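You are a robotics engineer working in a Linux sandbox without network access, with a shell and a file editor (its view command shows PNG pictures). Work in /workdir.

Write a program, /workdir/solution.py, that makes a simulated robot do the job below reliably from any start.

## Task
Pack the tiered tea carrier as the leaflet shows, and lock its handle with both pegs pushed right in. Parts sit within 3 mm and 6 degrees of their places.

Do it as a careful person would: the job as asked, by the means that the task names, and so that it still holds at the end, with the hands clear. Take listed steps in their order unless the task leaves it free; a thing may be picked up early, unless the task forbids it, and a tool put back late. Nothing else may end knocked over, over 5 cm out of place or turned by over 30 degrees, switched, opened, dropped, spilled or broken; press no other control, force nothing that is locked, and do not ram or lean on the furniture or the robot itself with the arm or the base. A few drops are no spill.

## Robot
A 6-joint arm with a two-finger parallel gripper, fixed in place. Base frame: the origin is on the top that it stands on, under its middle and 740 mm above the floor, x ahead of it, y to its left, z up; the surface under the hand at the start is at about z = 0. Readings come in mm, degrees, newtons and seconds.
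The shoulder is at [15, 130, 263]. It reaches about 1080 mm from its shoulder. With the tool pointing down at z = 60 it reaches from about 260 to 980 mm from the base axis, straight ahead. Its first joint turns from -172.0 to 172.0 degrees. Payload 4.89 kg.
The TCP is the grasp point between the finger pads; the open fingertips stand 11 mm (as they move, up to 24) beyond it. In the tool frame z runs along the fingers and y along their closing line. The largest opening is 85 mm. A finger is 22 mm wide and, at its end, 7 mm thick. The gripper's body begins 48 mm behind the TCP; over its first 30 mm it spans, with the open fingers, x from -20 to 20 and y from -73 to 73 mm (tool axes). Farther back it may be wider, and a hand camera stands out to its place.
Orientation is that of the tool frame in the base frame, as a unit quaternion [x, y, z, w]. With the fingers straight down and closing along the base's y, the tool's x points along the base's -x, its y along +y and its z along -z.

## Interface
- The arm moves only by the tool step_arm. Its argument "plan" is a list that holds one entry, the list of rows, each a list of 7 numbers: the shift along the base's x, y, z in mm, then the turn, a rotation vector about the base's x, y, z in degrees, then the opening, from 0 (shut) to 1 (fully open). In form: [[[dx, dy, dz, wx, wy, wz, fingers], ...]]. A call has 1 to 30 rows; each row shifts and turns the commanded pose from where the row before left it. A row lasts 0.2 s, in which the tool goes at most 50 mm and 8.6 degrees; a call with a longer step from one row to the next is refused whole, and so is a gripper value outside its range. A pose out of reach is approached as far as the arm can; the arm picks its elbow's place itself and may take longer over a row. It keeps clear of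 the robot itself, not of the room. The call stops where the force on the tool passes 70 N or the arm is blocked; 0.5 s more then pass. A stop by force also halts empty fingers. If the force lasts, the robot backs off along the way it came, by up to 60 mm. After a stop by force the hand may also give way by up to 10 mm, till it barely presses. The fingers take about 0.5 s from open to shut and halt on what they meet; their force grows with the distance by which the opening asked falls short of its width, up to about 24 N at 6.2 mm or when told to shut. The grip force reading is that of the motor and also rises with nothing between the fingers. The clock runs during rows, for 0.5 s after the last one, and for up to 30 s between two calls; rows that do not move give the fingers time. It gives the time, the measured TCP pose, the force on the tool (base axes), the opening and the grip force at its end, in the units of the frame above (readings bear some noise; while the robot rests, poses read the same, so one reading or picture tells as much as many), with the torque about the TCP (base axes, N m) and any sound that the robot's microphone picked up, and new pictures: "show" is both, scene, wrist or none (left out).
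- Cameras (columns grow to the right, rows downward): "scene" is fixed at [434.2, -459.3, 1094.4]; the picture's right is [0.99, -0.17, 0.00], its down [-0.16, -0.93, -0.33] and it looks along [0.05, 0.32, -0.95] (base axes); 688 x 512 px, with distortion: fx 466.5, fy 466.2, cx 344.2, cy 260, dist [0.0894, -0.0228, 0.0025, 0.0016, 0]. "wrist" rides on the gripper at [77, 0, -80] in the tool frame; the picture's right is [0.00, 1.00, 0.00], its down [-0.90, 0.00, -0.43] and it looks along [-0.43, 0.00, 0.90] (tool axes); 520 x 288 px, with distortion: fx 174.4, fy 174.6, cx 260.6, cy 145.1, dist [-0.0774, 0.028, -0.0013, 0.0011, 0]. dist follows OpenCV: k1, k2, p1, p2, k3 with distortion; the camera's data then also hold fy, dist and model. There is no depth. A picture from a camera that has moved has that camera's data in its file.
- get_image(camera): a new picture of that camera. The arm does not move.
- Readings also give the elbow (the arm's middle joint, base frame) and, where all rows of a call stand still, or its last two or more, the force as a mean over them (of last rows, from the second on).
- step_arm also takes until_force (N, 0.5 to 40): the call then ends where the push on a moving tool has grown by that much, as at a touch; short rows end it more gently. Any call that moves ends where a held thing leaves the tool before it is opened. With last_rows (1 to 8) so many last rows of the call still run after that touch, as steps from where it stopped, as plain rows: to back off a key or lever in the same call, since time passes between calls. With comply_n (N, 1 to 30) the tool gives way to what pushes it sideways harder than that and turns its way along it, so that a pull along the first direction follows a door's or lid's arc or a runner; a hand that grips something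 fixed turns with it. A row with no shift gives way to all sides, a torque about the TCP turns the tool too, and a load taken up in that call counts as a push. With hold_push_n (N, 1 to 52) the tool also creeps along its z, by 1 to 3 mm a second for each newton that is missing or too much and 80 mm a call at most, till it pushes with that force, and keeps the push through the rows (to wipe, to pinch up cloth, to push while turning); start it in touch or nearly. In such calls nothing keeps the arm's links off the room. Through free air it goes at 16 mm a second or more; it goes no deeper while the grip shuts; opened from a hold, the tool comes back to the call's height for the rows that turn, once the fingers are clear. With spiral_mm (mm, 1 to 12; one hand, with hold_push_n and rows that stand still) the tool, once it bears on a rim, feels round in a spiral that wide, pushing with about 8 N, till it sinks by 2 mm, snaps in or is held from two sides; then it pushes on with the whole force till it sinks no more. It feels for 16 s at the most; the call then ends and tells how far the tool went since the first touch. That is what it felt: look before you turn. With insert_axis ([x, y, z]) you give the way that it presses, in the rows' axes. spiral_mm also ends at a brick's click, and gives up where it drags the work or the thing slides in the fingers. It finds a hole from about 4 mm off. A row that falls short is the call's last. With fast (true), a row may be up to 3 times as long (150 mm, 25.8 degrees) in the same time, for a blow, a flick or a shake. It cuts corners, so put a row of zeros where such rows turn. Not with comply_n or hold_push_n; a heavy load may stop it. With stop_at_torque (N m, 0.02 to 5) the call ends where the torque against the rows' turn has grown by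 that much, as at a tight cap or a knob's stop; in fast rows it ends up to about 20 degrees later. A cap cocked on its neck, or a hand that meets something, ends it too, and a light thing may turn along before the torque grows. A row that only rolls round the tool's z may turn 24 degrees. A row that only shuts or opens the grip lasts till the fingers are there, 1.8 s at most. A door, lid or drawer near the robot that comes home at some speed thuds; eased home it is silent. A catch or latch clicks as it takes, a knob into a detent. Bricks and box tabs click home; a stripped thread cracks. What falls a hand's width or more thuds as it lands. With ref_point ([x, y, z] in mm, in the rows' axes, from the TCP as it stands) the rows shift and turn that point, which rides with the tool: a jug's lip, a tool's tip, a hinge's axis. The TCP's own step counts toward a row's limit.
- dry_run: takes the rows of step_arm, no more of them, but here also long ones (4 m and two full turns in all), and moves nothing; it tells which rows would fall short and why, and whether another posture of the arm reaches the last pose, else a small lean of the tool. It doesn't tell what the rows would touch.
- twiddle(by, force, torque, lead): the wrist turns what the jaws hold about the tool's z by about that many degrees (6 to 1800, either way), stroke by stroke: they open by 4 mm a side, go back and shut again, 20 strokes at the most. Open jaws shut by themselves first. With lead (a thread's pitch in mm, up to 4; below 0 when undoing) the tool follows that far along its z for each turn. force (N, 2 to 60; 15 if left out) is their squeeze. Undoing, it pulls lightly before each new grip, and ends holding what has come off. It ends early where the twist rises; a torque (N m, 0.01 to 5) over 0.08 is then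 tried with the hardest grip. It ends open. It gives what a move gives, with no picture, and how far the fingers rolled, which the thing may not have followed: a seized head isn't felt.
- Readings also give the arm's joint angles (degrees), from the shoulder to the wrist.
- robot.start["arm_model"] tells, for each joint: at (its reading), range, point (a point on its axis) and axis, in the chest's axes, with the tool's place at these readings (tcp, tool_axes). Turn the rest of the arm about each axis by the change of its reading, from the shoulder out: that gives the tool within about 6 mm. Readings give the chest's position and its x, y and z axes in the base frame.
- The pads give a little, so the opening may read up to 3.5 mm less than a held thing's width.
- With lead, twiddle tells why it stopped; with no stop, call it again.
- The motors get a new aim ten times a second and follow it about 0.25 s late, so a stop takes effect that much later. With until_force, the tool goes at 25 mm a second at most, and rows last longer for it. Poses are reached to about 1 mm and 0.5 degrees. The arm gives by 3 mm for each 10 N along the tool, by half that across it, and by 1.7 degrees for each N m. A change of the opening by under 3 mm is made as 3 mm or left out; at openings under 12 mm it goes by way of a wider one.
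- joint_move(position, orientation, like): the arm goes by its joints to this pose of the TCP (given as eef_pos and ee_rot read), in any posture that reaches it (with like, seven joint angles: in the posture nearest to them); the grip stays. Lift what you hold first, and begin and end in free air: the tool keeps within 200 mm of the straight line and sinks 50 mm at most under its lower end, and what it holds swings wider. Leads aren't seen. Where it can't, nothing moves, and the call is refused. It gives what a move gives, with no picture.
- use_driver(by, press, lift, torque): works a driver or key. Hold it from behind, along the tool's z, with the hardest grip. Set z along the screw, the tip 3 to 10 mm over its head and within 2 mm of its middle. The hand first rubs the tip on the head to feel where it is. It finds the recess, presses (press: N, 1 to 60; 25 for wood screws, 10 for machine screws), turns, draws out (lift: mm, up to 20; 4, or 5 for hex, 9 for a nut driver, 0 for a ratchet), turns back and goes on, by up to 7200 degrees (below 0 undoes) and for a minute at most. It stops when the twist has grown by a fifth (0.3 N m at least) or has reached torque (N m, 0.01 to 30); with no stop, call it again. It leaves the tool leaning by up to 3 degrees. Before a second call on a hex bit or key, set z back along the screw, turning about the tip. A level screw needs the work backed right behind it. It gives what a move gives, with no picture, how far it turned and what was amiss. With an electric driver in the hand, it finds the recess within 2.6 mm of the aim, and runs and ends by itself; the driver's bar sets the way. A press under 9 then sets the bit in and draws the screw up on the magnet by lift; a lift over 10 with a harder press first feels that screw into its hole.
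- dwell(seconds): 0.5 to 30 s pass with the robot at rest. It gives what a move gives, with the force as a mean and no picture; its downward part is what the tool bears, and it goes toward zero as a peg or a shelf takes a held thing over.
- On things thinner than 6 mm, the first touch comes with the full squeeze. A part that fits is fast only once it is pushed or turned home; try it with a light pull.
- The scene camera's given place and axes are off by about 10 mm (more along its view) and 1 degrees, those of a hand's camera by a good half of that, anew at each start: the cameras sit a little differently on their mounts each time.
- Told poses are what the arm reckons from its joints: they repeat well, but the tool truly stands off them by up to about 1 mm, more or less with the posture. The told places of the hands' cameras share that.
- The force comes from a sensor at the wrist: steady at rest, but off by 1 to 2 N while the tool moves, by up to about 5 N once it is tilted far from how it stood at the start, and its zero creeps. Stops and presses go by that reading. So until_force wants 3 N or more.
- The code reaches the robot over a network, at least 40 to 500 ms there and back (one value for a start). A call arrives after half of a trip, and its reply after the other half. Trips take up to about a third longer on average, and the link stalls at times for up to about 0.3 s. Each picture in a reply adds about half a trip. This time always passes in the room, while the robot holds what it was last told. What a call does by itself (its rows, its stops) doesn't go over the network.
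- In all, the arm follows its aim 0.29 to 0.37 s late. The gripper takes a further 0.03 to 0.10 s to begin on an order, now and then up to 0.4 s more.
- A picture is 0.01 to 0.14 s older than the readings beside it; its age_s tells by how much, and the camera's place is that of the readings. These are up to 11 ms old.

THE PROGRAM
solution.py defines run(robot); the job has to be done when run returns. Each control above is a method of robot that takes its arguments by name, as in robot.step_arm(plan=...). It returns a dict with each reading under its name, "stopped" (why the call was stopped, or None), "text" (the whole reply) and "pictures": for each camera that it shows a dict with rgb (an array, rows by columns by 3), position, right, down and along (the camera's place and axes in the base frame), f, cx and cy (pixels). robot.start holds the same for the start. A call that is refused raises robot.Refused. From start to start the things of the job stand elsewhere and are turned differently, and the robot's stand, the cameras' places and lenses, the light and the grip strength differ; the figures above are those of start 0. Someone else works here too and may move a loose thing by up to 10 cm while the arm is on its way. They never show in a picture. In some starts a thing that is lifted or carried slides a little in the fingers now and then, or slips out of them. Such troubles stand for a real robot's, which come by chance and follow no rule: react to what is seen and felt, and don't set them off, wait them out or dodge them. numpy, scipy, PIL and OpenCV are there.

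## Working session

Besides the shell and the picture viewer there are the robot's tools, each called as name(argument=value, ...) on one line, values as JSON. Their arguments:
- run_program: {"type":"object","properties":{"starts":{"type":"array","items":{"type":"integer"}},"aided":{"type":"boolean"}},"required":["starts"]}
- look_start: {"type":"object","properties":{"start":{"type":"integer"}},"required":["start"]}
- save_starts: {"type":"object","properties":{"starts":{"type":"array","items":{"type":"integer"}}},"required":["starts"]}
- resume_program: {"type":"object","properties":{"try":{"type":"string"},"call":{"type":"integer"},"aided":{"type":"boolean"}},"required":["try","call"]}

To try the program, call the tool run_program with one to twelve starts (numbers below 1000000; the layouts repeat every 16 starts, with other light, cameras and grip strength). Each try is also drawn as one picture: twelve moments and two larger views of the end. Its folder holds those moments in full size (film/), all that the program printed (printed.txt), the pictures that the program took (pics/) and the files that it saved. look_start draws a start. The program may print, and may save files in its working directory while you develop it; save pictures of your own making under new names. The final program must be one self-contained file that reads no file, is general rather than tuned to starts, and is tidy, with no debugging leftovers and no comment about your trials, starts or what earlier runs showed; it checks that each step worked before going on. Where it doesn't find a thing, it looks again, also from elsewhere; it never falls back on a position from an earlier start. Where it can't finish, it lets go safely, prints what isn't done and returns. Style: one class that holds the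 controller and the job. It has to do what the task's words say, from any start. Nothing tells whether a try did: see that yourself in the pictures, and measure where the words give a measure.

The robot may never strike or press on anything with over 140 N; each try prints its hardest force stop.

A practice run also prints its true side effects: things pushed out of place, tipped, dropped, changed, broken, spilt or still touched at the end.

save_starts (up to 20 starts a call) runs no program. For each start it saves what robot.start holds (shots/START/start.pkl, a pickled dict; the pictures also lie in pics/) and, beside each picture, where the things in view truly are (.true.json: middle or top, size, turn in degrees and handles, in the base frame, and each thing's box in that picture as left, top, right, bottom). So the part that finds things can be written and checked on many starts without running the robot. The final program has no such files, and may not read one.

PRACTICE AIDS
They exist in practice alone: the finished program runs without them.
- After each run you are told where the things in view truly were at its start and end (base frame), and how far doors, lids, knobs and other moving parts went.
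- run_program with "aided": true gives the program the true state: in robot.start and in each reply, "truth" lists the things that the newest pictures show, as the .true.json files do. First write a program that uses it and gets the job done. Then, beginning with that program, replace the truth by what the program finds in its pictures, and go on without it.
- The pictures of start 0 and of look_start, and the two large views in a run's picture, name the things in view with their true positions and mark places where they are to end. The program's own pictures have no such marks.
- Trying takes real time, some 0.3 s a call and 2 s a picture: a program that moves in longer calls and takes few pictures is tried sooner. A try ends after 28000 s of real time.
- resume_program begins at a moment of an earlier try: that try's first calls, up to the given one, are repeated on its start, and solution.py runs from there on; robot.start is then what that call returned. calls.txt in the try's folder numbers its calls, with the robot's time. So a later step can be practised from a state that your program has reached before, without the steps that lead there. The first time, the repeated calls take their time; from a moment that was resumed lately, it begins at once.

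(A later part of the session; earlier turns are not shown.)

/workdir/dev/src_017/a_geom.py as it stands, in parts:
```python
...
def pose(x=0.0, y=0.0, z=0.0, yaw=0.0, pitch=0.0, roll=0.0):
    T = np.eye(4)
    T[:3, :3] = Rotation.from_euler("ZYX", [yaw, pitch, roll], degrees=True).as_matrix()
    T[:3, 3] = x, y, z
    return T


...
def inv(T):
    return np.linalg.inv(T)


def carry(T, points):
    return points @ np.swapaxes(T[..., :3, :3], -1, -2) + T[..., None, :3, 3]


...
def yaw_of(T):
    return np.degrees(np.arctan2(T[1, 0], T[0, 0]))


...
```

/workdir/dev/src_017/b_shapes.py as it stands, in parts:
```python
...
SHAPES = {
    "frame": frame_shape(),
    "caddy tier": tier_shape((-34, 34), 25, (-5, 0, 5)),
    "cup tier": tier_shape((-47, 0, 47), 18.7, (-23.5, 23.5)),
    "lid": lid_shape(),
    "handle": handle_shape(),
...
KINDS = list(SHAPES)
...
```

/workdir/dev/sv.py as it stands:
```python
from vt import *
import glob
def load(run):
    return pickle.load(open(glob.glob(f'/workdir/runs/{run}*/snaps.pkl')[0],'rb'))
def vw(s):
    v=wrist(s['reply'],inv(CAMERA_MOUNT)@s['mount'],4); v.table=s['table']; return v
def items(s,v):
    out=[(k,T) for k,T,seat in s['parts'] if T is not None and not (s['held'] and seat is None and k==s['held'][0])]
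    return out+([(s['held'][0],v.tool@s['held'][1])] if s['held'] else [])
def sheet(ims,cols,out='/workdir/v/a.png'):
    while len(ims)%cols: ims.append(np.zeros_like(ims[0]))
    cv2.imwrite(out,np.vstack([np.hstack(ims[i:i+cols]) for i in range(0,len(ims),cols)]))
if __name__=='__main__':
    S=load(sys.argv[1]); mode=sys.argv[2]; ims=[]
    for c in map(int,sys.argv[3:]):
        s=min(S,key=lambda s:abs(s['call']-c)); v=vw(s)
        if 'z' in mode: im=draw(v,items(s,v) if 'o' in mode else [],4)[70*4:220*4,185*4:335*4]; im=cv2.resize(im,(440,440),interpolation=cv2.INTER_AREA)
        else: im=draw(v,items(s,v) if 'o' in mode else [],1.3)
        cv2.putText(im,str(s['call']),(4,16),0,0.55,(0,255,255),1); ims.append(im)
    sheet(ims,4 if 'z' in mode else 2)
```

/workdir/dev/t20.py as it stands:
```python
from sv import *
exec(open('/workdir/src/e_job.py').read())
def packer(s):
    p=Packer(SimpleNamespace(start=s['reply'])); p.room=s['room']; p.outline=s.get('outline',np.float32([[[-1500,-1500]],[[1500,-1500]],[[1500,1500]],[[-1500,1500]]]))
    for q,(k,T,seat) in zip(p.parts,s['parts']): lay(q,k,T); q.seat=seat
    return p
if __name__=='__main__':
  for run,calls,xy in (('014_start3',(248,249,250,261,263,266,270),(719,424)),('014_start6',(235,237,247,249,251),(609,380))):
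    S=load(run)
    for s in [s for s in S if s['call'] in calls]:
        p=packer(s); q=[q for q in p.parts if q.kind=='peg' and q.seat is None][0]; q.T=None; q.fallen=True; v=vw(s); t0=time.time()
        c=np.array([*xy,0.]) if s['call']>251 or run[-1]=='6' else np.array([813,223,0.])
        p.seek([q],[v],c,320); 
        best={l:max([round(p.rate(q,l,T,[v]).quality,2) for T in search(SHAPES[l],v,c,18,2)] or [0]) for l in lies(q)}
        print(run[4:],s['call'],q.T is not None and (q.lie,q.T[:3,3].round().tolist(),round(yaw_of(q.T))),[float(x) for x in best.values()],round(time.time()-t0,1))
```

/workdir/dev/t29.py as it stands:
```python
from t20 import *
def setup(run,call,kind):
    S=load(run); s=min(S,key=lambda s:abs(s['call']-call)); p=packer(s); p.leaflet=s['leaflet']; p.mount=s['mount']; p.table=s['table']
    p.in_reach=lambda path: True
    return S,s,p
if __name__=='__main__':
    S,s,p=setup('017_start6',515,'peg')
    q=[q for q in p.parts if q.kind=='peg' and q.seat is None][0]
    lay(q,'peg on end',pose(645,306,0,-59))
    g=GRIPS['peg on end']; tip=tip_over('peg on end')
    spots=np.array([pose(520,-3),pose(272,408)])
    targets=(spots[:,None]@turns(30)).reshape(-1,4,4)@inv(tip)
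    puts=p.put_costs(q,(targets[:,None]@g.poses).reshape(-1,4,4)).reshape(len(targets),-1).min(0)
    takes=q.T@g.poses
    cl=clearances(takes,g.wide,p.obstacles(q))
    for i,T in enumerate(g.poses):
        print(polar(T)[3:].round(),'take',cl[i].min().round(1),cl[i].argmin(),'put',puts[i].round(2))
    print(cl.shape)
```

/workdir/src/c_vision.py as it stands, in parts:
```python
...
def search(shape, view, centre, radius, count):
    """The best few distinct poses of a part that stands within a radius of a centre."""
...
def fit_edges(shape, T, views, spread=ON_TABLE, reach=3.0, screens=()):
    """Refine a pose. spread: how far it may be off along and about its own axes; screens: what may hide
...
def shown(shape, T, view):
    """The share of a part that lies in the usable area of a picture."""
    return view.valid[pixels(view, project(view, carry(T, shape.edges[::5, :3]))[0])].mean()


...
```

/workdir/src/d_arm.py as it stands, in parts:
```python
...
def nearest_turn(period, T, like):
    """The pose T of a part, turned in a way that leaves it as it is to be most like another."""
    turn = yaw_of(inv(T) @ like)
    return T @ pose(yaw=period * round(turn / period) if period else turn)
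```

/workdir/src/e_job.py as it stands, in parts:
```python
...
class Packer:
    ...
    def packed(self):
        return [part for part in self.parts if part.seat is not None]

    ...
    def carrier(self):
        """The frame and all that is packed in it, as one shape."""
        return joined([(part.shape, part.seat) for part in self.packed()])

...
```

View /workdir/v/a.png

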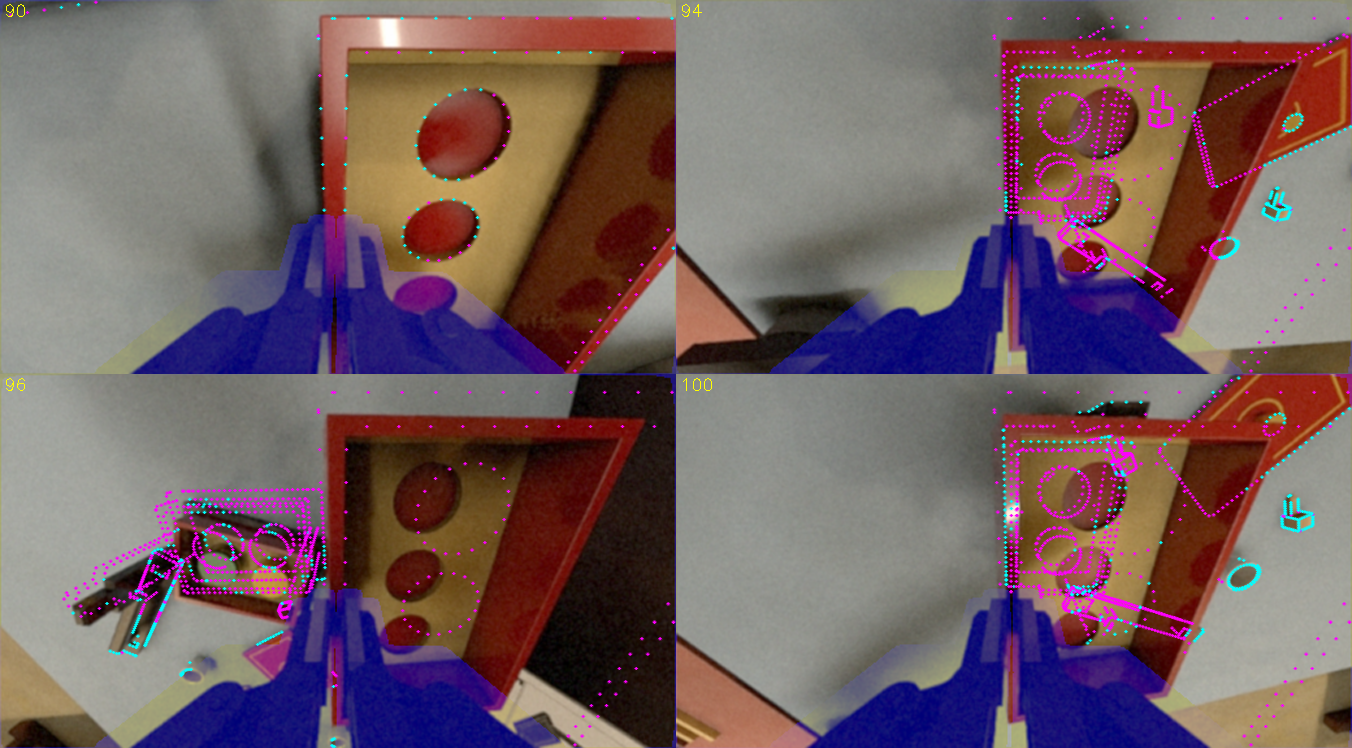

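```bash
cd /workdir/dev && export OMP_NUM_THREADS=1 OPENBLAS_NUM_THREADS=1 && cat > t38.py <<'E'
from t20 import *
import os
NAME={'caddy tier':'caddy tier','cup tier':'cup tier','carrier lid':'lid','carrier handle':'handle','green tea caddy':'green caddy','yellow tea caddy':'yellow caddy','tasting cup':'cup','locking peg':'peg'}
for d in sorted(glob.glob('/workdir/runs/0[012]*_start*')):
    if not os.path.exists(d+'/snaps.pkl'): continue
    try: S=pickle.load(open(d+'/snaps.pkl','rb'))
    except Exception as e: continue
    out=[]; last=None
    for s in S:
        if not s.get('held') or s['held'][0] not in KINDS: last=None; continue
        k=s['held'][0]; r=s['reply']; T=pose(*r['eef_pos']); T[:3,:3]=Rotation.from_quat(r['ee_rot']).as_matrix()
        c=carry(T@s['held'][1],SHAPES[k].middle[None])[0]
        tr=[t for t in r.get('truth',[]) if NAME.get(t['name'])==k]
        if not tr: continue
        t=min(tr,key=lambda t:np.linalg.norm(t['centre']-c)); e=t['centre']-c
        if last is None or last[0]!=k: last=[k,e[2],e[2],s['call']]; 
        if abs(e[2]-last[2])>2.5 or (s['call']==last[3] and abs(e[2])>3): out.append(f"{k}@{s['call']}:{e[2]-last[2] if s['call']!=last[3] else e[2]:.0f}/t{t.get('tilt')}")
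        last[2]=e[2]
    if out: print(d[14:],' '.join(out)[:260])
    del S
E
timeout 550 python3 t38.py
```

```text
012_start0 cup@129:5/t4
012_start13 cup@102:4/t9
012_start15 caddy tier@30:-4/t1 caddy tier@32:4/t1 yellow caddy@66:-5/t0 yellow caddy@69:5/t1 cup tier@83:-4/t1 cup tier@85:3/t1 handle@202:-3/t1 handle@204:3/t1
014_start15 yellow caddy@66:-3/t0 yellow caddy@69:3/t0 cup tier@86:-5/t1 peg@190:3/t2
014_start17 cup tier@103:-5/t0
014_start3 green caddy@47:-4/t3 yellow caddy@65:-5/t3 yellow caddy@68:5/t3 lid@192:-5/t0 lid@194:5/t0
014_start6 green caddy@63:4/t0 yellow caddy@80:-6/t1 yellow caddy@83:5/t1 cup@144:-3/t2 cup@161:-3/t1 handle@192:-7/t0 handle@194:7/t1
014_start8 handle@176:-5/t0 handle@178:5/t0
017_start0 caddy tier@33:-3/t1 caddy tier@36:3/t0
017_start6 cup tier@256:-4/t0
018_start6 cup@236:5/t3
019_start0 cup tier@145:-4/t1 cup@177:3/t3 lid@602:-3/t0 lid@608:3/t0 handle@625:-4/t0
019_start6 handle@269:-3/t0
020_start0 cup@153:3/t3 handle@191:-3/t0
020_start1 cup tier@89:-9/t1 cup tier@89:7/t1 lid@187:-4/t0 peg@223:-3/t2
020_start2 lid@162:3/t1 lid@194:3/t0
020_start6 yellow caddy@76:-7/t0 cup tier@94:-31/t4 cup tier@100:-5/t9 cup tier@103:4/t5 cup tier@122:-8/t0 cup tier@122:7/t0 cup tier@125:-7/t1 cup tier@130:8/t1 lid@197:-4/t0 lid@197:3/t0 handle@217:-5/t0
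020_start8 cup@127:3/t2 cup@129:3/t4
```

```bash
cd /workdir && cat src/c_vision.py | sed -n 1,300p
```

```text
# ---------------------------------------------------------------- pictures

CAMERA_MOUNT = pose(76.84, 0, -80) @ pose(pitch=-25.43) @ pose(yaw=90)

# Ranges of log(red / green), log(blue / green) and log(brightness), less those of the table top.
COLOURS = {
    "table": ((-0.06, 0.06), (-0.2, 0.09), (-1.8, 0.7)),
    "dark": ((0.03, 0.5), (-0.5, 0.0), (-9, -0.3)),
    "white": ((0.045, 0.3), (-0.38, -0.04), (-1.6, 1.2)),
    "paper": ((0.08, 0.3), (-0.4, -0.09), (-0.5, 0.9)),
    "red": ((0.52, 9), (-1.0, 0.2), (-9, 9)),
    "tan": ((0.17, 0.6), (-0.9, -0.22), (-1.4, 0.7)),
    "gold": ((0.17, 0.48), (-1.0, -0.38), (-1.3, 0.7)),
    "yellow": ((0.17, 0.62), (-9, -0.42), (-1.4, 0.9)),
    "deep yellow": ((0.17, 0.62), (-9, -0.72), (-2.2, 0.9)),
    "green": ((-9, 0.0), (-9, -0.16), (-2.0, 0.7)),
}
UNLIKE_GOLD = {"yellow": "deep yellow"}


def fingertip(opening):
    """How far the fingertips stand beyond the TCP."""
    return 24 - 13 * (opening / 85) ** 2


def camera_pose(picture):
    T = pose(*picture["position"])
    T[:3, :3] = Rotation.from_matrix(np.array([picture["right"], picture["down"], picture["along"]]).T).as_matrix()
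    return T


def make_view(picture, camera):
    """A picture without distortion, with its camera's pose and the pixels that count."""
    K = np.array([[picture["f"], 0, picture["cx"]], [0, picture.get("fy", picture["f"]), picture["cy"]], [0, 0, 1.0]])
    height, width = picture["rgb"].shape[:2]
    u, v = cv2.initUndistortRectifyMap(K, np.array(picture.get("dist", [0] * 5), float), None, K, (width, height), cv2.CV_32FC1)
    rgb = cv2.remap(picture["rgb"].astype(np.float32), u, v, cv2.INTER_CUBIC, borderMode=cv2.BORDER_REPLICATE)
    rgb = cv2.GaussianBlur(rgb.clip(0, 255), (0, 0), 0.6)
    valid = ((u > 1) & (u < width - 2) & (v > 1) & (v < height - 2)).astype(np.uint8)
    valid[[0, -1]] = valid[:, [0, -1]] = 0
    log = np.log(rgb + 8)
    tone = np.dstack([log[..., 0] - log[..., 1], log[..., 2] - log[..., 1], log.mean(2)])
    return SimpleNamespace(K=K, rgb=rgb, tone=tone, valid=valid, camera=camera, tool=None, table=None, maps={})


def project(view, points):
    """Pixels and depths of points in the base frame."""
    q = (points - view.camera[:3, 3].astype(points.dtype)) @ (view.camera[:3, :3] @ view.K.T).astype(points.dtype)
    return np.where(q[..., 2:] > 10, q[..., :2] / np.maximum(q[..., 2:], 10), -1), q[..., 2]


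def pixels(view, uv):
    height, width = view.valid.shape
    return (uv[..., 1] + 0.5).clip(0, height - 1).astype(np.intp), (uv[..., 0] + 0.5).clip(0, width - 1).astype(np.intp)


def mask_hand(view, opening, margin):
    h, tip = opening / 2, fingertip(opening)
    pieces = [corners((-11, 11, h, h + 7, tip - 38, tip)), corners((-9, 9, h, h + 14, tip - 38, tip - 4)),
              np.array([(x, y, z) for x in (-15, 15) for y, z in ((h, tip - 37), (h + 30, tip - 37), (max(66, h + 34), -75), (h * 0.4, -70))]),
              corners((-20, 20, 0, 37, -80, -56))]
    hand = np.zeros_like(view.valid)
    for piece, side in itertools.product(pieces, (-1, 1)):
        ahead = carry(inv(view.camera) @ view.tool, piece * [1, side, 1]).clip([-np.inf, -np.inf, 11])
        uv = project(view, carry(view.camera, ahead))[0]
        cv2.fillConvexPoly(hand, cv2.convexHull(uv.round().astype(np.int32)), 1)
    view.valid[cv2.dilate(hand, cv2.getStructuringElement(cv2.MORPH_ELLIPSE, (2 * margin + 1,) * 2)) > 0] = 0


def table_tone(view):
    """The table top is the bluest of the large bright areas."""
    tone = view.tone[view.valid > 0][::5]
    tone = tone[tone[:, 2] > np.percentile(tone[:, 2], 90) - 0.9]
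    blue = tone[:, 1] - tone[:, 0]
    low, high = np.percentile(blue, [70, 90])
    return np.median(tone[(blue >= low) & (blue <= high)], axis=0)


def colour_map(view, colour):
    """How well each pixel fits a colour, from 0 to 1."""
    if colour not in view.maps:
        fit = np.ones(view.valid.shape, np.float32)
        for channel, ((low, high), soft) in enumerate(zip(COLOURS[colour], (0.05, 0.06, 0.4))):
            value = view.tone[..., channel] - view.table[channel]
            fit = np.minimum(fit, np.minimum(value - low, high - value) / soft + 0.5)
        view.maps[colour] = fit.clip(0, 1) * view.valid
    return view.maps[colour]


def blocked(points, eye, boxes, margin):
    """Which points are hidden from the eye by boxes that are grown by a margin."""
    ray = (eye - points)[:, None] + 1e-9
    a, b = (boxes[:, 0::2] - margin - points[:, None]) / ray, (boxes[:, 1::2] + margin - points[:, None]) / ray
    return (np.minimum(a, b).max(2).clip(0) < np.maximum(a, b).min(2).clip(None, 1)).any(1)


# ---------------------------------------------------------------- finding a part by its colours

def colour_score(shape, view, places, yaw):
    """How much the picture looks like the part at each of these places, from 0 to 1."""
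    turn = pose(yaw=yaw)[:3, :3].T.astype(np.float32)
    places = places.astype(np.float32)[:, None]
    total, seen, own = 0, 0, np.maximum.reduce([colour_map(view, UNLIKE_GOLD.get(colour, colour)) for colour, _ in shape.skin])
    for colour, points in shape.skin:
        at = pixels(view, project(view, places + points.astype(np.float32) @ turn)[0])
        total = total + colour_map(view, colour)[at].sum(1) / (view.valid[at].sum(1) + 0.5)
        seen = seen + view.valid[at].mean(1) / len(shape.skin)
    beside = places + shape.halo[:, :3].astype(np.float32) @ turn
    near_side = ((view.camera[:2, 3] - beside[..., :2]) * (shape.halo[:, 3:] @ turn[:2, :2])).sum(2) > 0
    beside[..., 2] = np.where(near_side, places[..., 2], beside[..., 2])
    at = pixels(view, project(view, beside)[0])
    other = view.valid[at] - own[at]
    apart = np.where(places[..., 2] < 2, (other + colour_map(view, "table")[at]) / 2, other).sum(1) / (view.valid[at].sum(1) + 0.5)
    return total / len(shape.skin) * apart * (seen / 0.7).clip(0, 1)


def search(shape, view, centre, radius, count):
    """The best few distinct poses of a part that stands within a radius of a centre."""
    steps = np.arange(-(radius // shape.cell), radius // shape.cell + 1) * shape.cell
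    places = np.stack(np.meshgrid(steps, steps, [0]), -1).reshape(-1, 3)
    places = (places[np.linalg.norm(places, axis=1) <= radius] + centre).astype(np.float32)
    at = pixels(view, project(view, places + np.float32([0, 0, shape.height]))[0])
    places = places[np.maximum.reduce([colour_map(view, colour)[at] for colour in shape.colours]) > (0.3 if radius > 50 else -1)]
    size = np.linalg.norm(shape.halo[:, :2], axis=1).max()
    at = pixels(view, project(view, places[:, None] + ring(size + 12, 12, 10).astype(np.float32))[0])
    places = places[(colour_map(view, "table")[at].sum(1) >= 0.33 * view.valid[at].sum(1)) | (centre[2] > 2)]
    if not len(places):
        return []
    yaws = np.arange(0, max(shape.period, 1), min(20, 700 / size))
    scores = np.array([colour_score(shape, view, places, yaw) for yaw in yaws])
    best, found = scores.max(0), []
    while len(found) < count and best.max() > 0.3:
        i = best.argmax()
        near = places[i] + lattice(*[np.linspace(-1, 1, 5) * shape.cell] * 2, [0])
        turns = yaws[scores[:, i].argmax()] + np.linspace(-1, 1, 7 if shape.period else 1) * min(20, 700 / size)
        fine = np.array([colour_score(shape, view, near, yaw) for yaw in turns])
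        weight = np.exp((fine - fine.max()) / 0.02)
        found.append(pose(*weight.sum(0) @ near / weight.sum(), weight.sum(1) @ turns / weight.sum()))
        best[np.linalg.norm(places - places[i], axis=1) < max(30, 0.5 * size)] = 0
    return found


# ---------------------------------------------------------------- fitting a part's edges

def match_edges(shape, T, view, reach, screens=()):
    """Look, up to reach pixels aside, for the picture's edge at each edge sample that is in view."""
    eye = carry(inv(T), view.camera[None, :3, 3])[0]
    edges = shape.edges
    sight = eye - edges[:, :3]
    front = np.c_[(edges[:, 6:9] * sight).sum(1), (edges[:, 9:12] * sight).sum(1)] > 0
    outline = front[:, 0] != front[:, 1]
    points = carry(T, edges[:, :3])
    uv, depth = project(view, points)
    along = project(view, points + edges[:, 3:6] @ T[:3, :3].T)[0] - uv
    length = np.linalg.norm(along, axis=1)
    keep = (outline | (front[:, 0] & (edges[:, 12] != SMOOTH))) & (view.valid[pixels(view, uv)] > 0)
    keep &= length > 0.3 * view.K[0, 0] / np.maximum(depth, 10)
    keep[keep] = ~blocked(edges[keep, :3], eye, shape.boxes, -0.45)
    for boxes, S in screens:
        into = inv(S)
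        keep[keep] = ~blocked(carry(into, points[keep]), carry(into, view.camera[None, :3, 3])[0], boxes, 0.7)
    edges, uv, outline, along = edges[keep], uv[keep], outline[keep], along[keep] / length[keep, None]
    normal = np.c_[along[:, 1], -along[:, 0]]

    apart = uv[None] - uv[:, None]
    rival = (np.abs(normal @ normal.T) > 0.9) & (np.abs((apart * normal[:, None]).sum(2)) < 2.6)
    rival &= (np.abs((apart * along[:, None]).sum(2)) < 5) & (outline[None] >= outline[:, None])
    rival &= np.linalg.norm(np.cross(edges[None, :, :3] - edges[:, None, :3], edges[:, None, 3:6]), axis=2) > 2.5
    keep = ~rival.any(1)
    edges, uv, outline, along, normal = edges[keep], uv[keep], outline[keep], along[keep], normal[keep]
    if not len(uv):
        return None

    # Blur makes a thin bright rim look wider than it is.
    rim = edges[:, 12] == BRIGHT_RIM
    inward = ((project(view, carry(T, edges[:, :3] - 1.15 * edges[:, 9:12]))[0] - uv) * normal).sum(1)
    blur = (rim * (inward - np.sign(inward) * np.cbrt(np.abs(inward) ** 3 + 1.5)))[:, None] * normal

    offsets = np.arange(-reach - 1, reach + 1.01, 0.25)
    profile = 0
    for aside in (-1, 0, 1):
        grid = ((uv + blur)[:, None] + offsets[:, None] * normal[:, None] + aside * along[:, None]).astype(np.float32)
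        profile = profile + cv2.remap(view.rgb, grid[..., 0], grid[..., 1], cv2.INTER_CUBIC, borderMode=cv2.BORDER_REPLICATE)
    change = (profile[:, 4:] - profile[:, :-4]) * 40 / np.exp(view.table[2])
    slope = np.linalg.norm(change, axis=2)
    slope[rim] = (np.sign(inward)[:, None] * (change @ [1.8, 0.5, -0.6]))[rim]
    inner, offsets = slope[:, 2:-2], offsets[4:-4]
    merit = ((inner >= slope[:, 1:-3]) & (inner > slope[:, 3:-1])) * inner.clip(0, 50) * np.exp(-(offsets / reach) ** 2)
    i, rows = merit.argmax(1), np.arange(len(uv))
    before, peak, after = slope[rows, i], slope[rows, i + 2], slope[rows, i + 4]
    offset = offsets[i] + 0.5 * np.clip(0.5 * (before - after) / np.minimum(before - 2 * peak + after, -1e-6), -1, 1)
    hit = (merit.max(1) > 0) & (peak > 7)
    weight = hit * (peak / 30).clip(0, 1) * np.where(outline | rim, 1, 0.6)
    return SimpleNamespace(points=edges[:, :3], pixel=uv + offset[:, None] * normal, normal=normal, weight=weight,
                           heading=edges[:, 3:6] ** 2, outline=outline | rim, close=hit & (np.abs(offset) < 0.9))


def edge_rows(match, T, view, scale):
    """Weighted misfits in pixels, and how they change with a step of the part and of the camera."""
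    points = carry(T, match.points)
    uv, depth = project(view, points)
    misfit = ((uv - match.pixel) * match.normal).sum(1)
    pull = np.c_[match.normal, -(match.normal * uv).sum(1)] @ view.K / depth.clip(10)[:, None]
    on_part = pull @ view.camera[:3, :3].T @ T[:3, :3]
    weight = (match.weight / np.sqrt(1 + (misfit / scale) ** 2))[:, None]
    return (weight[:, 0] * misfit, weight * np.c_[on_part, np.cross(match.points, on_part)],
            -weight * np.c_[pull, np.cross(carry(inv(view.camera), points), pull)])


ON_TABLE, PERCHED = (30, 30, 0.01, 0.01, 0.01, 20), (5, 5, 2, 3, 3, 5)


def firmness(spread):
    return np.diag(0.7 / np.r_[spread[:3], np.radians(spread[3:])])


def fit_edges(shape, T, views, spread=ON_TABLE, reach=3.0, screens=()):
    """Refine a pose. spread: how far it may be off along and about its own axes; screens: what may hide
    the part. Gives the pose, the share of the outline that fits and the number of its samples."""
    prior = firmness(spread if shape.period else (*spread[:5], 0.001))
    start, step, matches = T, np.zeros(6), []
    for span in (reach, reach, (reach + 1.5) / 2, 1.75, 1.5, 1.5):
        matches = [(m, view) for view in views if (m := match_edges(shape, T, view, span, screens))]
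        for _ in range(3 * bool(matches)):
            rows = [edge_rows(m, T, view, span / 4) for m, view in matches]
            A = np.vstack([r[1] for r in rows] + [prior])
            step = step - np.linalg.lstsq(A, np.concatenate([r[0] for r in rows] + [prior @ step]), rcond=None)[0]
            T = start @ twist(step)
    count = sum((m.heading[m.outline].sum(0) for m, _ in matches), np.zeros(3))
    close = sum((m.heading[m.outline & m.close].sum(0) for m, _ in matches), np.zeros(3))
    share = close.sum() / (count.sum() + 3)
    return SimpleNamespace(shape=shape, T=T, share=(share + ((close + 3 * share) / (count + 3))[:2].min()) / 2, count=count.sum(), matches=matches)


def calibrate(fits, views, mount):
    """Find the hand camera's true mount from parts on the table that several pictures show.
    fits: for each part its shape, its pose and its edges matched in those pictures."""
    prior = np.zeros((6 + 6 * len(fits),) * 2)
    prior[:6, :6] = firmness((8, 8, 8, 0.8, 0.8, 0.8))
    for i in range(6, len(prior), 6):
        prior[i:i + 6, i:i + 6] = firmness((100, 100, 0.1, 0.03, 0.03, 100))
    starts = [fit.T for fit in fits]
    step = np.r_[untwist(inv(CAMERA_MOUNT) @ mount), np.zeros(6 * len(fits))]
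    for reach in (2.5, 2.0, 1.5, 1.5, 0):
        for scale in (4 * reach, reach, 0.5, 0.4) if reach else ():
            A, b = [prior], [prior @ step]
            for i, fit in enumerate(fits):
                for match, view in fit.matches:
                    misfit, by_part, by_camera = edge_rows(match, fit.T, view, scale)
                    A.append(np.c_[by_camera, np.zeros((len(misfit), 6 * i)), by_part, np.zeros((len(misfit), 6 * (len(fits) - i - 1)))])
                    b.append(misfit)
            step = step - np.linalg.lstsq(np.vstack(A), np.concatenate(b), rcond=None)[0]
            mount = CAMERA_MOUNT @ twist(step[:6])
            for view in views:
                view.camera = view.tool @ mount
            for fit, start, own in zip(fits, starts, step[6:].reshape(-1, 6)):
                fit.T = start @ twist(own)
        for fit in fits if reach else ():
            fit.matches = [(m, view) for _, view in fit.matches if (m := match_edges(fit.shape, fit.T, view, reach))]
    return mount


# ---------------------------------------------------------------- telling a part from other things

def goldness(views, T, points):
    """High on a tier's gold inlay, low in its red pockets even where they glare."""
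    at = [(view, pixels(view, project(view, carry(T, points))[0])) for view in views]
    return -np.concatenate([view.tone[p][view.valid[p] > 0, :2].sum(1) for view, p in at] + [[0]]).mean()


def judge(kind, T, views, screens=()):
    """Fit a part to all the pictures that show it, and rate how well both outline and colours agree."""
    shape, spread = SHAPES[kind], ON_TABLE if T[2, 3] < 2 and tilt_of(T) < 1 else PERCHED
    views = [view for view in views if shown(shape, T, view) > 0.55]
    fit = fit_edges(shape, T, views, spread, screens=screens)
    if 0.3 < fit.share < 0.65:
        others = [fit_edges(shape, fit.T @ pose(*shift), views, spread, screens=screens) for shift in ring(5, 4)]
        fit = max([fit] + others, key=lambda other: other.share + 0.1 * (other is fit))
    scores = sorted(colour_score(shape, view, fit.T[None, :3, 3], yaw_of(fit.T))[0] for view in views)
    fit.kind, fit.quality = kind, fit.share * np.mean(scores[len(scores) // 3:] or [0])
    if "tier" in kind:
        two = goldness(views, fit.T, lattice((-24, 24), (-8, 0, 8), [12])) < goldness(views, fit.T, lattice((-2, 2), (-8, 0, 8), [12]))
        fit.quality *= two == (kind == "caddy tier")
    return fit


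def shown(shape, T, view):
    """The share of a part that lies in the usable area of a picture."""
    return view.valid[pixels(view, project(view, carry(T, shape.edges[::5, :3]))[0])].mean()


def best_guess(kind, views, centre, radius):
    """The rough pose of a big part, from the one picture that shows it best."""
    shape, best, most = SHAPES[kind], None, 0.4
    for view in views:
        for T in search(shape, view, centre, radius, 2):
            fit = fit_edges(shape, T, [view])
            quality = fit.share * colour_score(shape, view, fit.T[None, :3, 3], yaw_of(fit.T))[0] * shown(shape, fit.T, view)
            if quality > most:
```

```bash
cd /workdir && cat src/c_vision.py | sed -n 300,484p; awk -F'[][]' '$2>=610 && $2<=680' runs/020_start6/log.txt | cut -c1-120
```

```text
            if quality > most:
                best, most = fit.T, quality
        if most > 0.62:
            break
    return best


def table_outline(views):
    """The hull of the largest patch of the table's plane that looks like the table top."""
    steps = np.arange(-1400, 1400, 14, dtype=np.float32)
    grid = np.dstack([*np.meshgrid(steps, steps), np.zeros((len(steps),) * 2, np.float32)])
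    at = [(view, pixels(view, project(view, grid)[0])) for view in views]
    votes = sum(colour_map(view, "table")[p] - 0.5 * view.valid[p] for view, p in at)
    patches = cv2.connectedComponents(cv2.morphologyEx((votes > 0.3).astype(np.uint8), cv2.MORPH_OPEN, np.ones((3, 3), np.uint8)))[1]
    return cv2.convexHull(np.ascontiguousarray(grid[patches == np.bincount(patches.ravel())[1:].argmax() + 1, :2]))


def find_leaflet(views, centre, radius):
    """The pose of the leaning board: paper all over, table before it, no paper beside or above it."""
    def on_board(xs, ups):
        return lattice(xs, ups, [0]) @ np.array([[1, 0, 0], [0, 0.451, 0.892], [0, 0, 0]]) - [0, 67, 0]

    inside, across = (12, 80, 150, 220, 285), (-198, -100, 0, 100, 198)
    probes = [("paper", 1, on_board(across, inside)), ("paper", 1, on_board(across, [12])), ("paper", 1, on_board(across[::4], inside)),
              ("paper", 0, on_board([-225], inside)), ("paper", 0, on_board([225], inside)), ("paper", 0, on_board(across, [315])),
              ("table", 1, lattice(across, [-82], [0]))]

    def rate(places, yaw, probes):
        score = 1
        for colour, wanted, points in probes:
            points = (places[:, None] + carry(pose(yaw=yaw), points)).astype(np.float32)
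            at = [(view, pixels(view, project(view, points)[0])) for view in views]
            good = sum((view.valid[p] * (1 - wanted) + (2 * wanted - 1) * colour_map(view, colour)[p]).sum(1) for view, p in at)
            score = score * (good + 0.3) / (sum(view.valid[p].sum(1) for view, p in at) + 1)
        return score

    places = centre + lattice(*[np.arange(-radius, radius + 1, 16)] * 2, [0])
    if radius > 100:
        places = places[rate(places, 0, [("paper", 1, ring(20, 4, 110)), ("paper", 1, ring(20, 4, 150))]) > 0.25]
    yaws = np.arange(0, 360, 6)
    for cell, least in ((8, 0.01), (4, 0.04), (2, 0.06)):
        scores = np.array([rate(places, yaw, probes) for yaw in yaws]).reshape(len(yaws), -1)
        if scores.max(initial=0) < least:
            return None
        i, j = np.unravel_index(scores.argmax(), scores.shape)
        best = pose(*places[j], yaws[i])
        places, yaws = places[j] + lattice(*[np.arange(-3, 4) * cell] * 2, [0]), yaws[i] + np.arange(-3, 4) * cell / 4
    return best


# ---------------------------------------------------------------- a part that has fallen

def silhouette(view, lumps):
    """The pixels that convex lumps, given by their corners in the base frame, take up."""
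    image = np.zeros_like(view.valid)
    for uv, depth in zip(*project(view, lumps)):
        if depth.min() > 10:
            cv2.fillConvexPoly(image, cv2.convexHull((16 * uv).astype(np.int32)), 1, shift=4)
    return image


def before_table(view, outline):
    """The pixels whose lines of sight end on the table."""
    rays = np.c_[outline[:, 0], np.zeros(len(outline))] - view.camera[:3, 3]
    sides = np.cross(np.roll(rays, -1, axis=0), rays)
    sides *= np.sign(sides[0] @ rays.mean(0))
    rows, columns = np.ogrid[:view.valid.shape[0], :view.valid.shape[1]]
    return np.all([a * columns + b * rows + c > 0 for a, b, c in sides @ view.camera[:3, :3] @ inv(view.K)], axis=0)


def make_mask(kind, view, known):
    """Which pixels have a part's colours (tint), and which could belong to it (solid): on the bare table, all that isn't table.
    known: the table's outline and the lumps of other things, the small ones first; those with the part's colours don't count."""
    tint = np.maximum.reduce([colour_map(view, colour) for colour in SHAPES[kind].colours])
    distinct = np.maximum.reduce([colour_map(view, UNLIKE_GOLD.get(colour, colour)) for colour in SHAPES[kind].colours])
    solid, valid = 1 - colour_map(view, "table"), view.valid * before_table(view, known.outline)
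    for lumps in known.things:
        area = cv2.dilate(silhouette(view, lumps), np.ones((5, 5), np.uint8)) * valid > 0
        solid[area] = tint[area] = distinct[area]
        valid[area] = tint[area].sum() < 0.3 * area.sum()
    return SimpleNamespace(K=view.K, camera=view.camera, valid=valid, tint=tint * valid, solid=solid * valid)


def locate(shape, masks, known, place, radius, count):
    """The few spots round a place where the pictures agree best on a lump of the part's colour and size
    that rests on the table or on a known thing."""
    cell, reach = shape.size / 5, shape.size + 5
    steps = np.arange(-radius - shape.size, radius + shape.size, cell)
    grid = (np.stack(np.meshgrid(steps, steps, np.arange(0, 200, cell)), -1) + [*place[:2], 0]).astype(np.float32)
    at = [(mask, pixels(mask, project(mask, grid)[0])) for mask in masks]
    tint = np.mean([np.where(mask.valid[p], mask.tint[p], 0.6) for mask, p in at], axis=0)
    solid = np.min([np.where(mask.valid[p], mask.solid[p], 0.6) for mask, p in at], axis=0)
    filled = tint * solid * (sum(mask.valid[p] for mask, p in at) > 1)
    score = uniform_filter(filled, 5) * (1 - uniform_filter(tint, (13, 13, 1))) ** 2
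    grid, score, spots = grid[score > 0.06].astype(float), score[score > 0.06], []
    support = grid[:, 2]
    for lump in itertools.chain(*known.things):
        support = np.minimum(support, np.linalg.norm(grid - grid.clip(lump.min(0), lump.max(0)), axis=1))
    score *= (support < reach) & (np.linalg.norm(grid[:, :2] - place[:2], axis=1) < radius)
    while len(spots) < count and score.any():
        spots.append(grid[score.argmax()])
        score[np.linalg.norm((grid - spots[-1]) * [1, 1, 0.3], axis=1) < 1.5 * shape.size] = 0
    return spots


def close_up(mask, point, radius):
    """The piece of a mask round a point, at a set size."""
    uv, depth = project(mask, point[None])
    zoom = 64 * max(depth[0], 10) / (mask.K[0, 0] * radius)
    A = np.c_[zoom * np.eye(2), 64 - zoom * uv[0]]
    solid, valid = (cv2.warpAffine(image, A, (128, 128)) for image in (mask.solid, mask.valid))
    return SimpleNamespace(K=np.r_[A, [[0, 0, 1]]] @ mask.K, camera=mask.camera, valid=valid, solid=solid * valid)


def overlap(shape, T, masks):
    """How well a part's silhouette agrees with some close-ups, from 0 to 1."""
    both, either = 0, 100
    for mask in masks:
        inside = silhouette(mask, carry(T, shape.lumps))
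        around = cv2.dilate(inside, np.ones((13, 13), np.uint8)) - inside
        both += cv2.mean(mask.solid, inside)[0] * cv2.countNonZero(inside)
        either += cv2.countNonZero(inside * mask.valid) + cv2.mean(mask.solid, around)[0] * cv2.countNonZero(around)
    return both / either


def fit_silhouette(shape, T, masks):
    """Refine a rough pose in all six ways. A level pose is preferred, and none may reach into the table."""
    scale = np.r_[np.full(3, shape.size / 6), 0.15, 0.15, 0.15 * bool(shape.period)]

    def moved(step):
        return T @ pose(*shape.middle) @ twist(step * scale) @ pose(*-shape.middle)

    def cost(step):
        S = moved(step)
        return (0.04 * tilt_of(S) - 0.5 * min(carry(S, shape.lumps)[..., 2].min(), 0)) / shape.size - overlap(shape, S, masks)

    step = np.zeros(6)
    for reach in (1.5, -1.5, 1, -0.5):
        best = minimize(cost, step, method="Nelder-Mead", options={"initial_simplex": step + reach * np.eye(7, 6), "maxfev": 120})
        step = best.x
    return moved(step), -best.fun


def level_pose(shape, middle, yaw):
    """A level pose with the part's middle at a point, or standing on the table if it is about that low."""
    T = pose(*middle, yaw) @ pose(*-shape.middle)
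    T[2, 3] *= T[2, 3] > 2.5
    return T


def band(views, T):
    """How clearly a line runs round a caddy where its lid should end."""
    total = 0
    for view in views:
        sight = view.camera[:3, 3] - carry(T, ring(23.7, 72, 16))
        facing = (ring(1, 72) @ T[:3, :3].T * sight).sum(1) / np.linalg.norm(sight, axis=1)
        uv = np.float32([project(view, carry(T, ring(23.7, 72, z)))[0] for z in np.arange(18, 28.1, 0.5)])
        tone = uniform_filter(cv2.remap(view.tone, uv[..., 0], uv[..., 1], cv2.INTER_CUBIC), (1, 5, 1), mode="wrap")
        ridge = np.linalg.norm(2 * tone[5:-5] - tone[:-10] - tone[10:], axis=2)
        total += (ridge * (facing - 0.3).clip(0) * view.valid[pixels(view, uv[10])]).sum(1).max()
    return total


def find_lie(kind, views, known, place):
    """How a part lies near a place that several pictures show from different sides, or None."""
    masks = [make_mask(kind, view, known) for view in views]
    spots = locate(SHAPES[kind], masks, known, place, 50, 1)
    if not spots:
        return None
    masks, fits = [close_up(mask, spots[0], 2 * SHAPES[kind].size) for mask in masks], []
    for lie in [kind] + [lie for lie in LIES if lie.startswith(kind + " ")]:
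        shape, own = SHAPES[lie], own_frame(lie)
        yaw = max(range(0, shape.period or 1, 15), key=lambda yaw: overlap(shape, level_pose(shape, spots[0], yaw), masks))
        for turn in range(0, shape.period or 1, 180):
            T, rating = fit_silhouette(shape, level_pose(shape, spots[0], yaw + turn), masks)
            edges = fit_edges(SHAPES[kind], T @ own, views, (3, 3, 3, 4, 4, 4))
            fits.append(SimpleNamespace(lie=lie, T=edges.T @ inv(own) if edges.share > 0.5 else T, rating=0.7 * rating + 0.3 * edges.share,
                                        parts=(rating, edges.share)))
    best = max(fits, key=lambda fit: fit.rating)
    if kind.endswith("caddy"):
        other = {kind: kind + " upside down", kind + " upside down": kind}.get(best.lie, best.lie)
        ends = [(best.lie, best.T), (other, best.T @ pose(yaw=180))]
        best.lie, best.T = max(ends, key=lambda end: band(views, end[1] @ own_frame(end[0])) * (1.15 if end[0] == kind else 1))
    best.fits = fits
    return best
[610]  EXAM peg on end 4 r0.65 tilt 88 z 1 | true tilt 90 z 22 err (0 -0 1)
[610] hunted peg on end (609 180 0 125 0)
[612] GRASP peg on end 16 ('(16 584 27 125 -48 0)', 1) cpu 0.6 t 1603.1
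[613]  track peg on end True (0.0 0.0 0.0) False
[614]  track peg on end True (0.0 0.0 0.0) False
[616]  closed 16.0
[620]   stop: stopped in row 11: the held thing left the tool; the commanded pose is [('heard', 'thud')] (1.3 0.4 -0.1) 
[620] TROUBLE the peg slipped out of the fingers
[635]  EXAM peg 4 r0.78 tilt 1 z -0 | true tilt 0 z 10 err (1 1 0)
[635] hunted peg (257 464 0 111 0)
[636] GRASP peg 16 ('(67 501 27 111 0 0)', 1) cpu 0.1 t 1665.5
[638]  track peg True (-0.2 0.1 1.8) 0.75
[639]  track peg True (0.4 0.0 0.2) 0.76
[641]  closed 16.0
[645]  carrier (0.0 0.0 0.0)(-0.0 -0.0 -0.0) False 0.05/120
[647]  carrier (0.0 0.0 0.0)(-0.0 -0.0 -0.0) False 0.12/205
[649]  carrier (0.0 0.0 0.0)(-0.0 -0.0 -0.0) False 0.10/140
[651]  carrier (0.0 0.0 0.0)(-0.0 -0.0 -0.0) False 0.14/361
[651] TROUBLE the carrier can't be made out
[655]  carrier (0.0 0.0 0.0)(-0.0 -0.0 -0.0) False 0.02/120
[657]  carrier (0.0 0.0 0.0)(-0.0 -0.0 -0.0) False 0.10/202
[659]  carrier (0.0 0.0 0.0)(-0.0 -0.0 -0.0) False 0.11/153
[661]  carrier (0.0 0.0 0.0)(-0.0 -0.0 -0.0) False 0.11/362
[661] TROUBLE the carrier can't be made out
[669]  at (-0.4 0.2 1.6) F (-0.4 -0.1 1.3) stop
[673]  SET DOWN
```

```bash
cd /workdir/dev && export OMP_NUM_THREADS=1 OPENBLAS_NUM_THREADS=1 && cat > t39.py <<'E'
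from t29 import *
S=load('020_start6')
true=pose(527,342,0,46)
for s in S:
    if 597<=s['call']<=700:
        p=packer(s); v=vw(s); car=p.carrier(); top=[q for q in p.packed() if q.kind=='lid'][0]
        sh=shown(car,true,v)
        if sh<0.3: continue
        c=[nearest_turn(180,T,top.T)@inv(top.seat) for T in search(top.shape,v,top.T[:3,3],130,3)]
        ft=fit_edges(car,true,[v])
        print(s['call'],round(sh,2),'true',round(ft.share,2),ft.count.round(),[(np.round((inv(ft.T)@T)[:2,3]).tolist(),round(yaw_of(inv(ft.T)@T)),round(fit_edges(car,T,[v]).share,2)) for T in c])
E
python3 t39.py
```

```text
597 0.95 true 0.4 383.0 [([99.0, 100.0], 70, np.float64(0.08)), ([82.0, 53.0], 71, np.float64(0.07)), ([-24.0, 138.0], 81, np.float64(0.07))]
599 0.87 true 0.73 255.0 [([-0.0, -41.0], 2, np.float64(0.29)), ([52.0, -43.0], -3, np.float64(0.08)), ([-72.0, -38.0], -2, np.float64(0.18))]
601 0.79 true 0.71 217.0 [([-2.0, -44.0], -3, np.float64(0.23)), ([-59.0, -26.0], -23, np.float64(0.08)), ([48.0, -30.0], 57, np.float64(0.14))]
603 0.83 true 0.76 227.0 [([-25.0, -41.0], -1, np.float64(0.14)), ([17.0, -34.0], 6, np.float64(0.12)), ([-74.0, -50.0], 15, np.float64(0.11))]
605 0.51 true 0.89 57.0 []
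627 0.71 true 0.96 147.0 [([-33.0, 106.0], 19, np.float64(0.11)), ([-59.0, 55.0], 94, np.float64(0.11)), ([-13.0, 22.0], 6, np.float64(0.2))]
631 0.46 true 0.91 51.0 []
645 0.43 true 0.56 120.0 [([44.0, 25.0], 87, np.float64(0.06)), ([43.0, -43.0], 106, np.float64(0.05))]
645 0.43 true 0.56 120.0 [([44.0, 25.0], 87, np.float64(0.06)), ([43.0, -43.0], 106, np.float64(0.05))]
647 0.89 true 0.44 162.0 [([22.0, -11.0], 3, np.float64(0.09)), ([-42.0, -18.0], 4, np.float64(0.06)), ([4.0, -63.0], 91, np.float64(0.04))]
649 0.86 true 0.51 170.0 [([10.0, 35.0], 23, np.float64(0.12)), ([-42.0, 29.0], 46, np.float64(0.13)), ([76.0, 47.0], -9, np.float64(0.15))]
651 0.96 true 0.67 257.0 [([1.0, -18.0], 3, np.float64(0.25)), ([86.0, -28.0], -52, np.float64(0.15)), ([-79.0, 31.0], -58, np.float64(0.12))]
655 0.43 true 0.52 119.0 [([44.0, 26.0], 86, np.float64(0.05)), ([43.0, -44.0], 106, np.float64(0.06))]
655 0.43 true 0.52 119.0 [([44.0, 26.0], 86, np.float64(0.05)), ([43.0, -44.0], 106, np.float64(0.06))]
657 0.89 true 0.43 162.0 [([0.0, -5.0], 1, np.float64(0.18)), ([24.0, -43.0], 93, np.float64(0.02)), ([50.0, 0.0], 17, np.float64(0.13))]
659 0.85 true 0.52 159.0 [([2.0, 36.0], -31, np.float64(0.11)), ([46.0, 45.0], 50, np.float64(0.08)), ([-48.0, 29.0], 47, np.float64(0.16))]
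661 0.97 true 0.71 273.0 [([1.0, -18.0], 1, np.float64(0.14)), ([31.0, 19.0], 98, np.float64(0.11)), ([-51.0, 9.0], 45, np.float64(0.12))]
675 0.65 true 0.7 127.0 [([-32.0, -31.0], 80, np.float64(0.1)), ([-22.0, -79.0], -24, np.float64(0.14)), ([-69.0, -79.0], 35, np.float64(0.1))]
677 0.6 true 0.74 109.0 [([-29.0, -63.0], -40, np.float64(0.1)), ([9.0, -95.0], -37, np.float64(0.12)), ([-43.0, -23.0], -64, np.float64(0.11))]
679 0.63 true 0.77 158.0 [([-63.0, -40.0], 4, np.float64(0.11)), ([-23.0, -56.0], -32, np.float64(0.09)), ([-22.0, 10.0], 80, np.float64(0.17))]
681 0.48 true 0.96 68.0 []
696 0.43 true 0.5 121.0 [([44.0, 25.0], 91, np.float64(0.06)), ([43.0, -44.0], 106, np.float64(0.04))]
696 0.43 true 0.5 121.0 [([44.0, 25.0], 91, np.float64(0.06)), ([43.0, -44.0], 106, np.float64(0.04))]
698 0.89 true 0.47 164.0 [([-1.0, -5.0], 0, np.float64(0.19)), ([-41.0, -41.0], 47, np.float64(0.07)), ([54.0, -34.0], -33, np.float64(0.07))]
700 0.86 true 0.52 162.0 [([2.0, 36.0], -30, np.float64(0.09)), ([48.0, 2.0], -60, np.float64(0.1)), ([-47.0, 30.0], 46, np.float64(0.17))]
```

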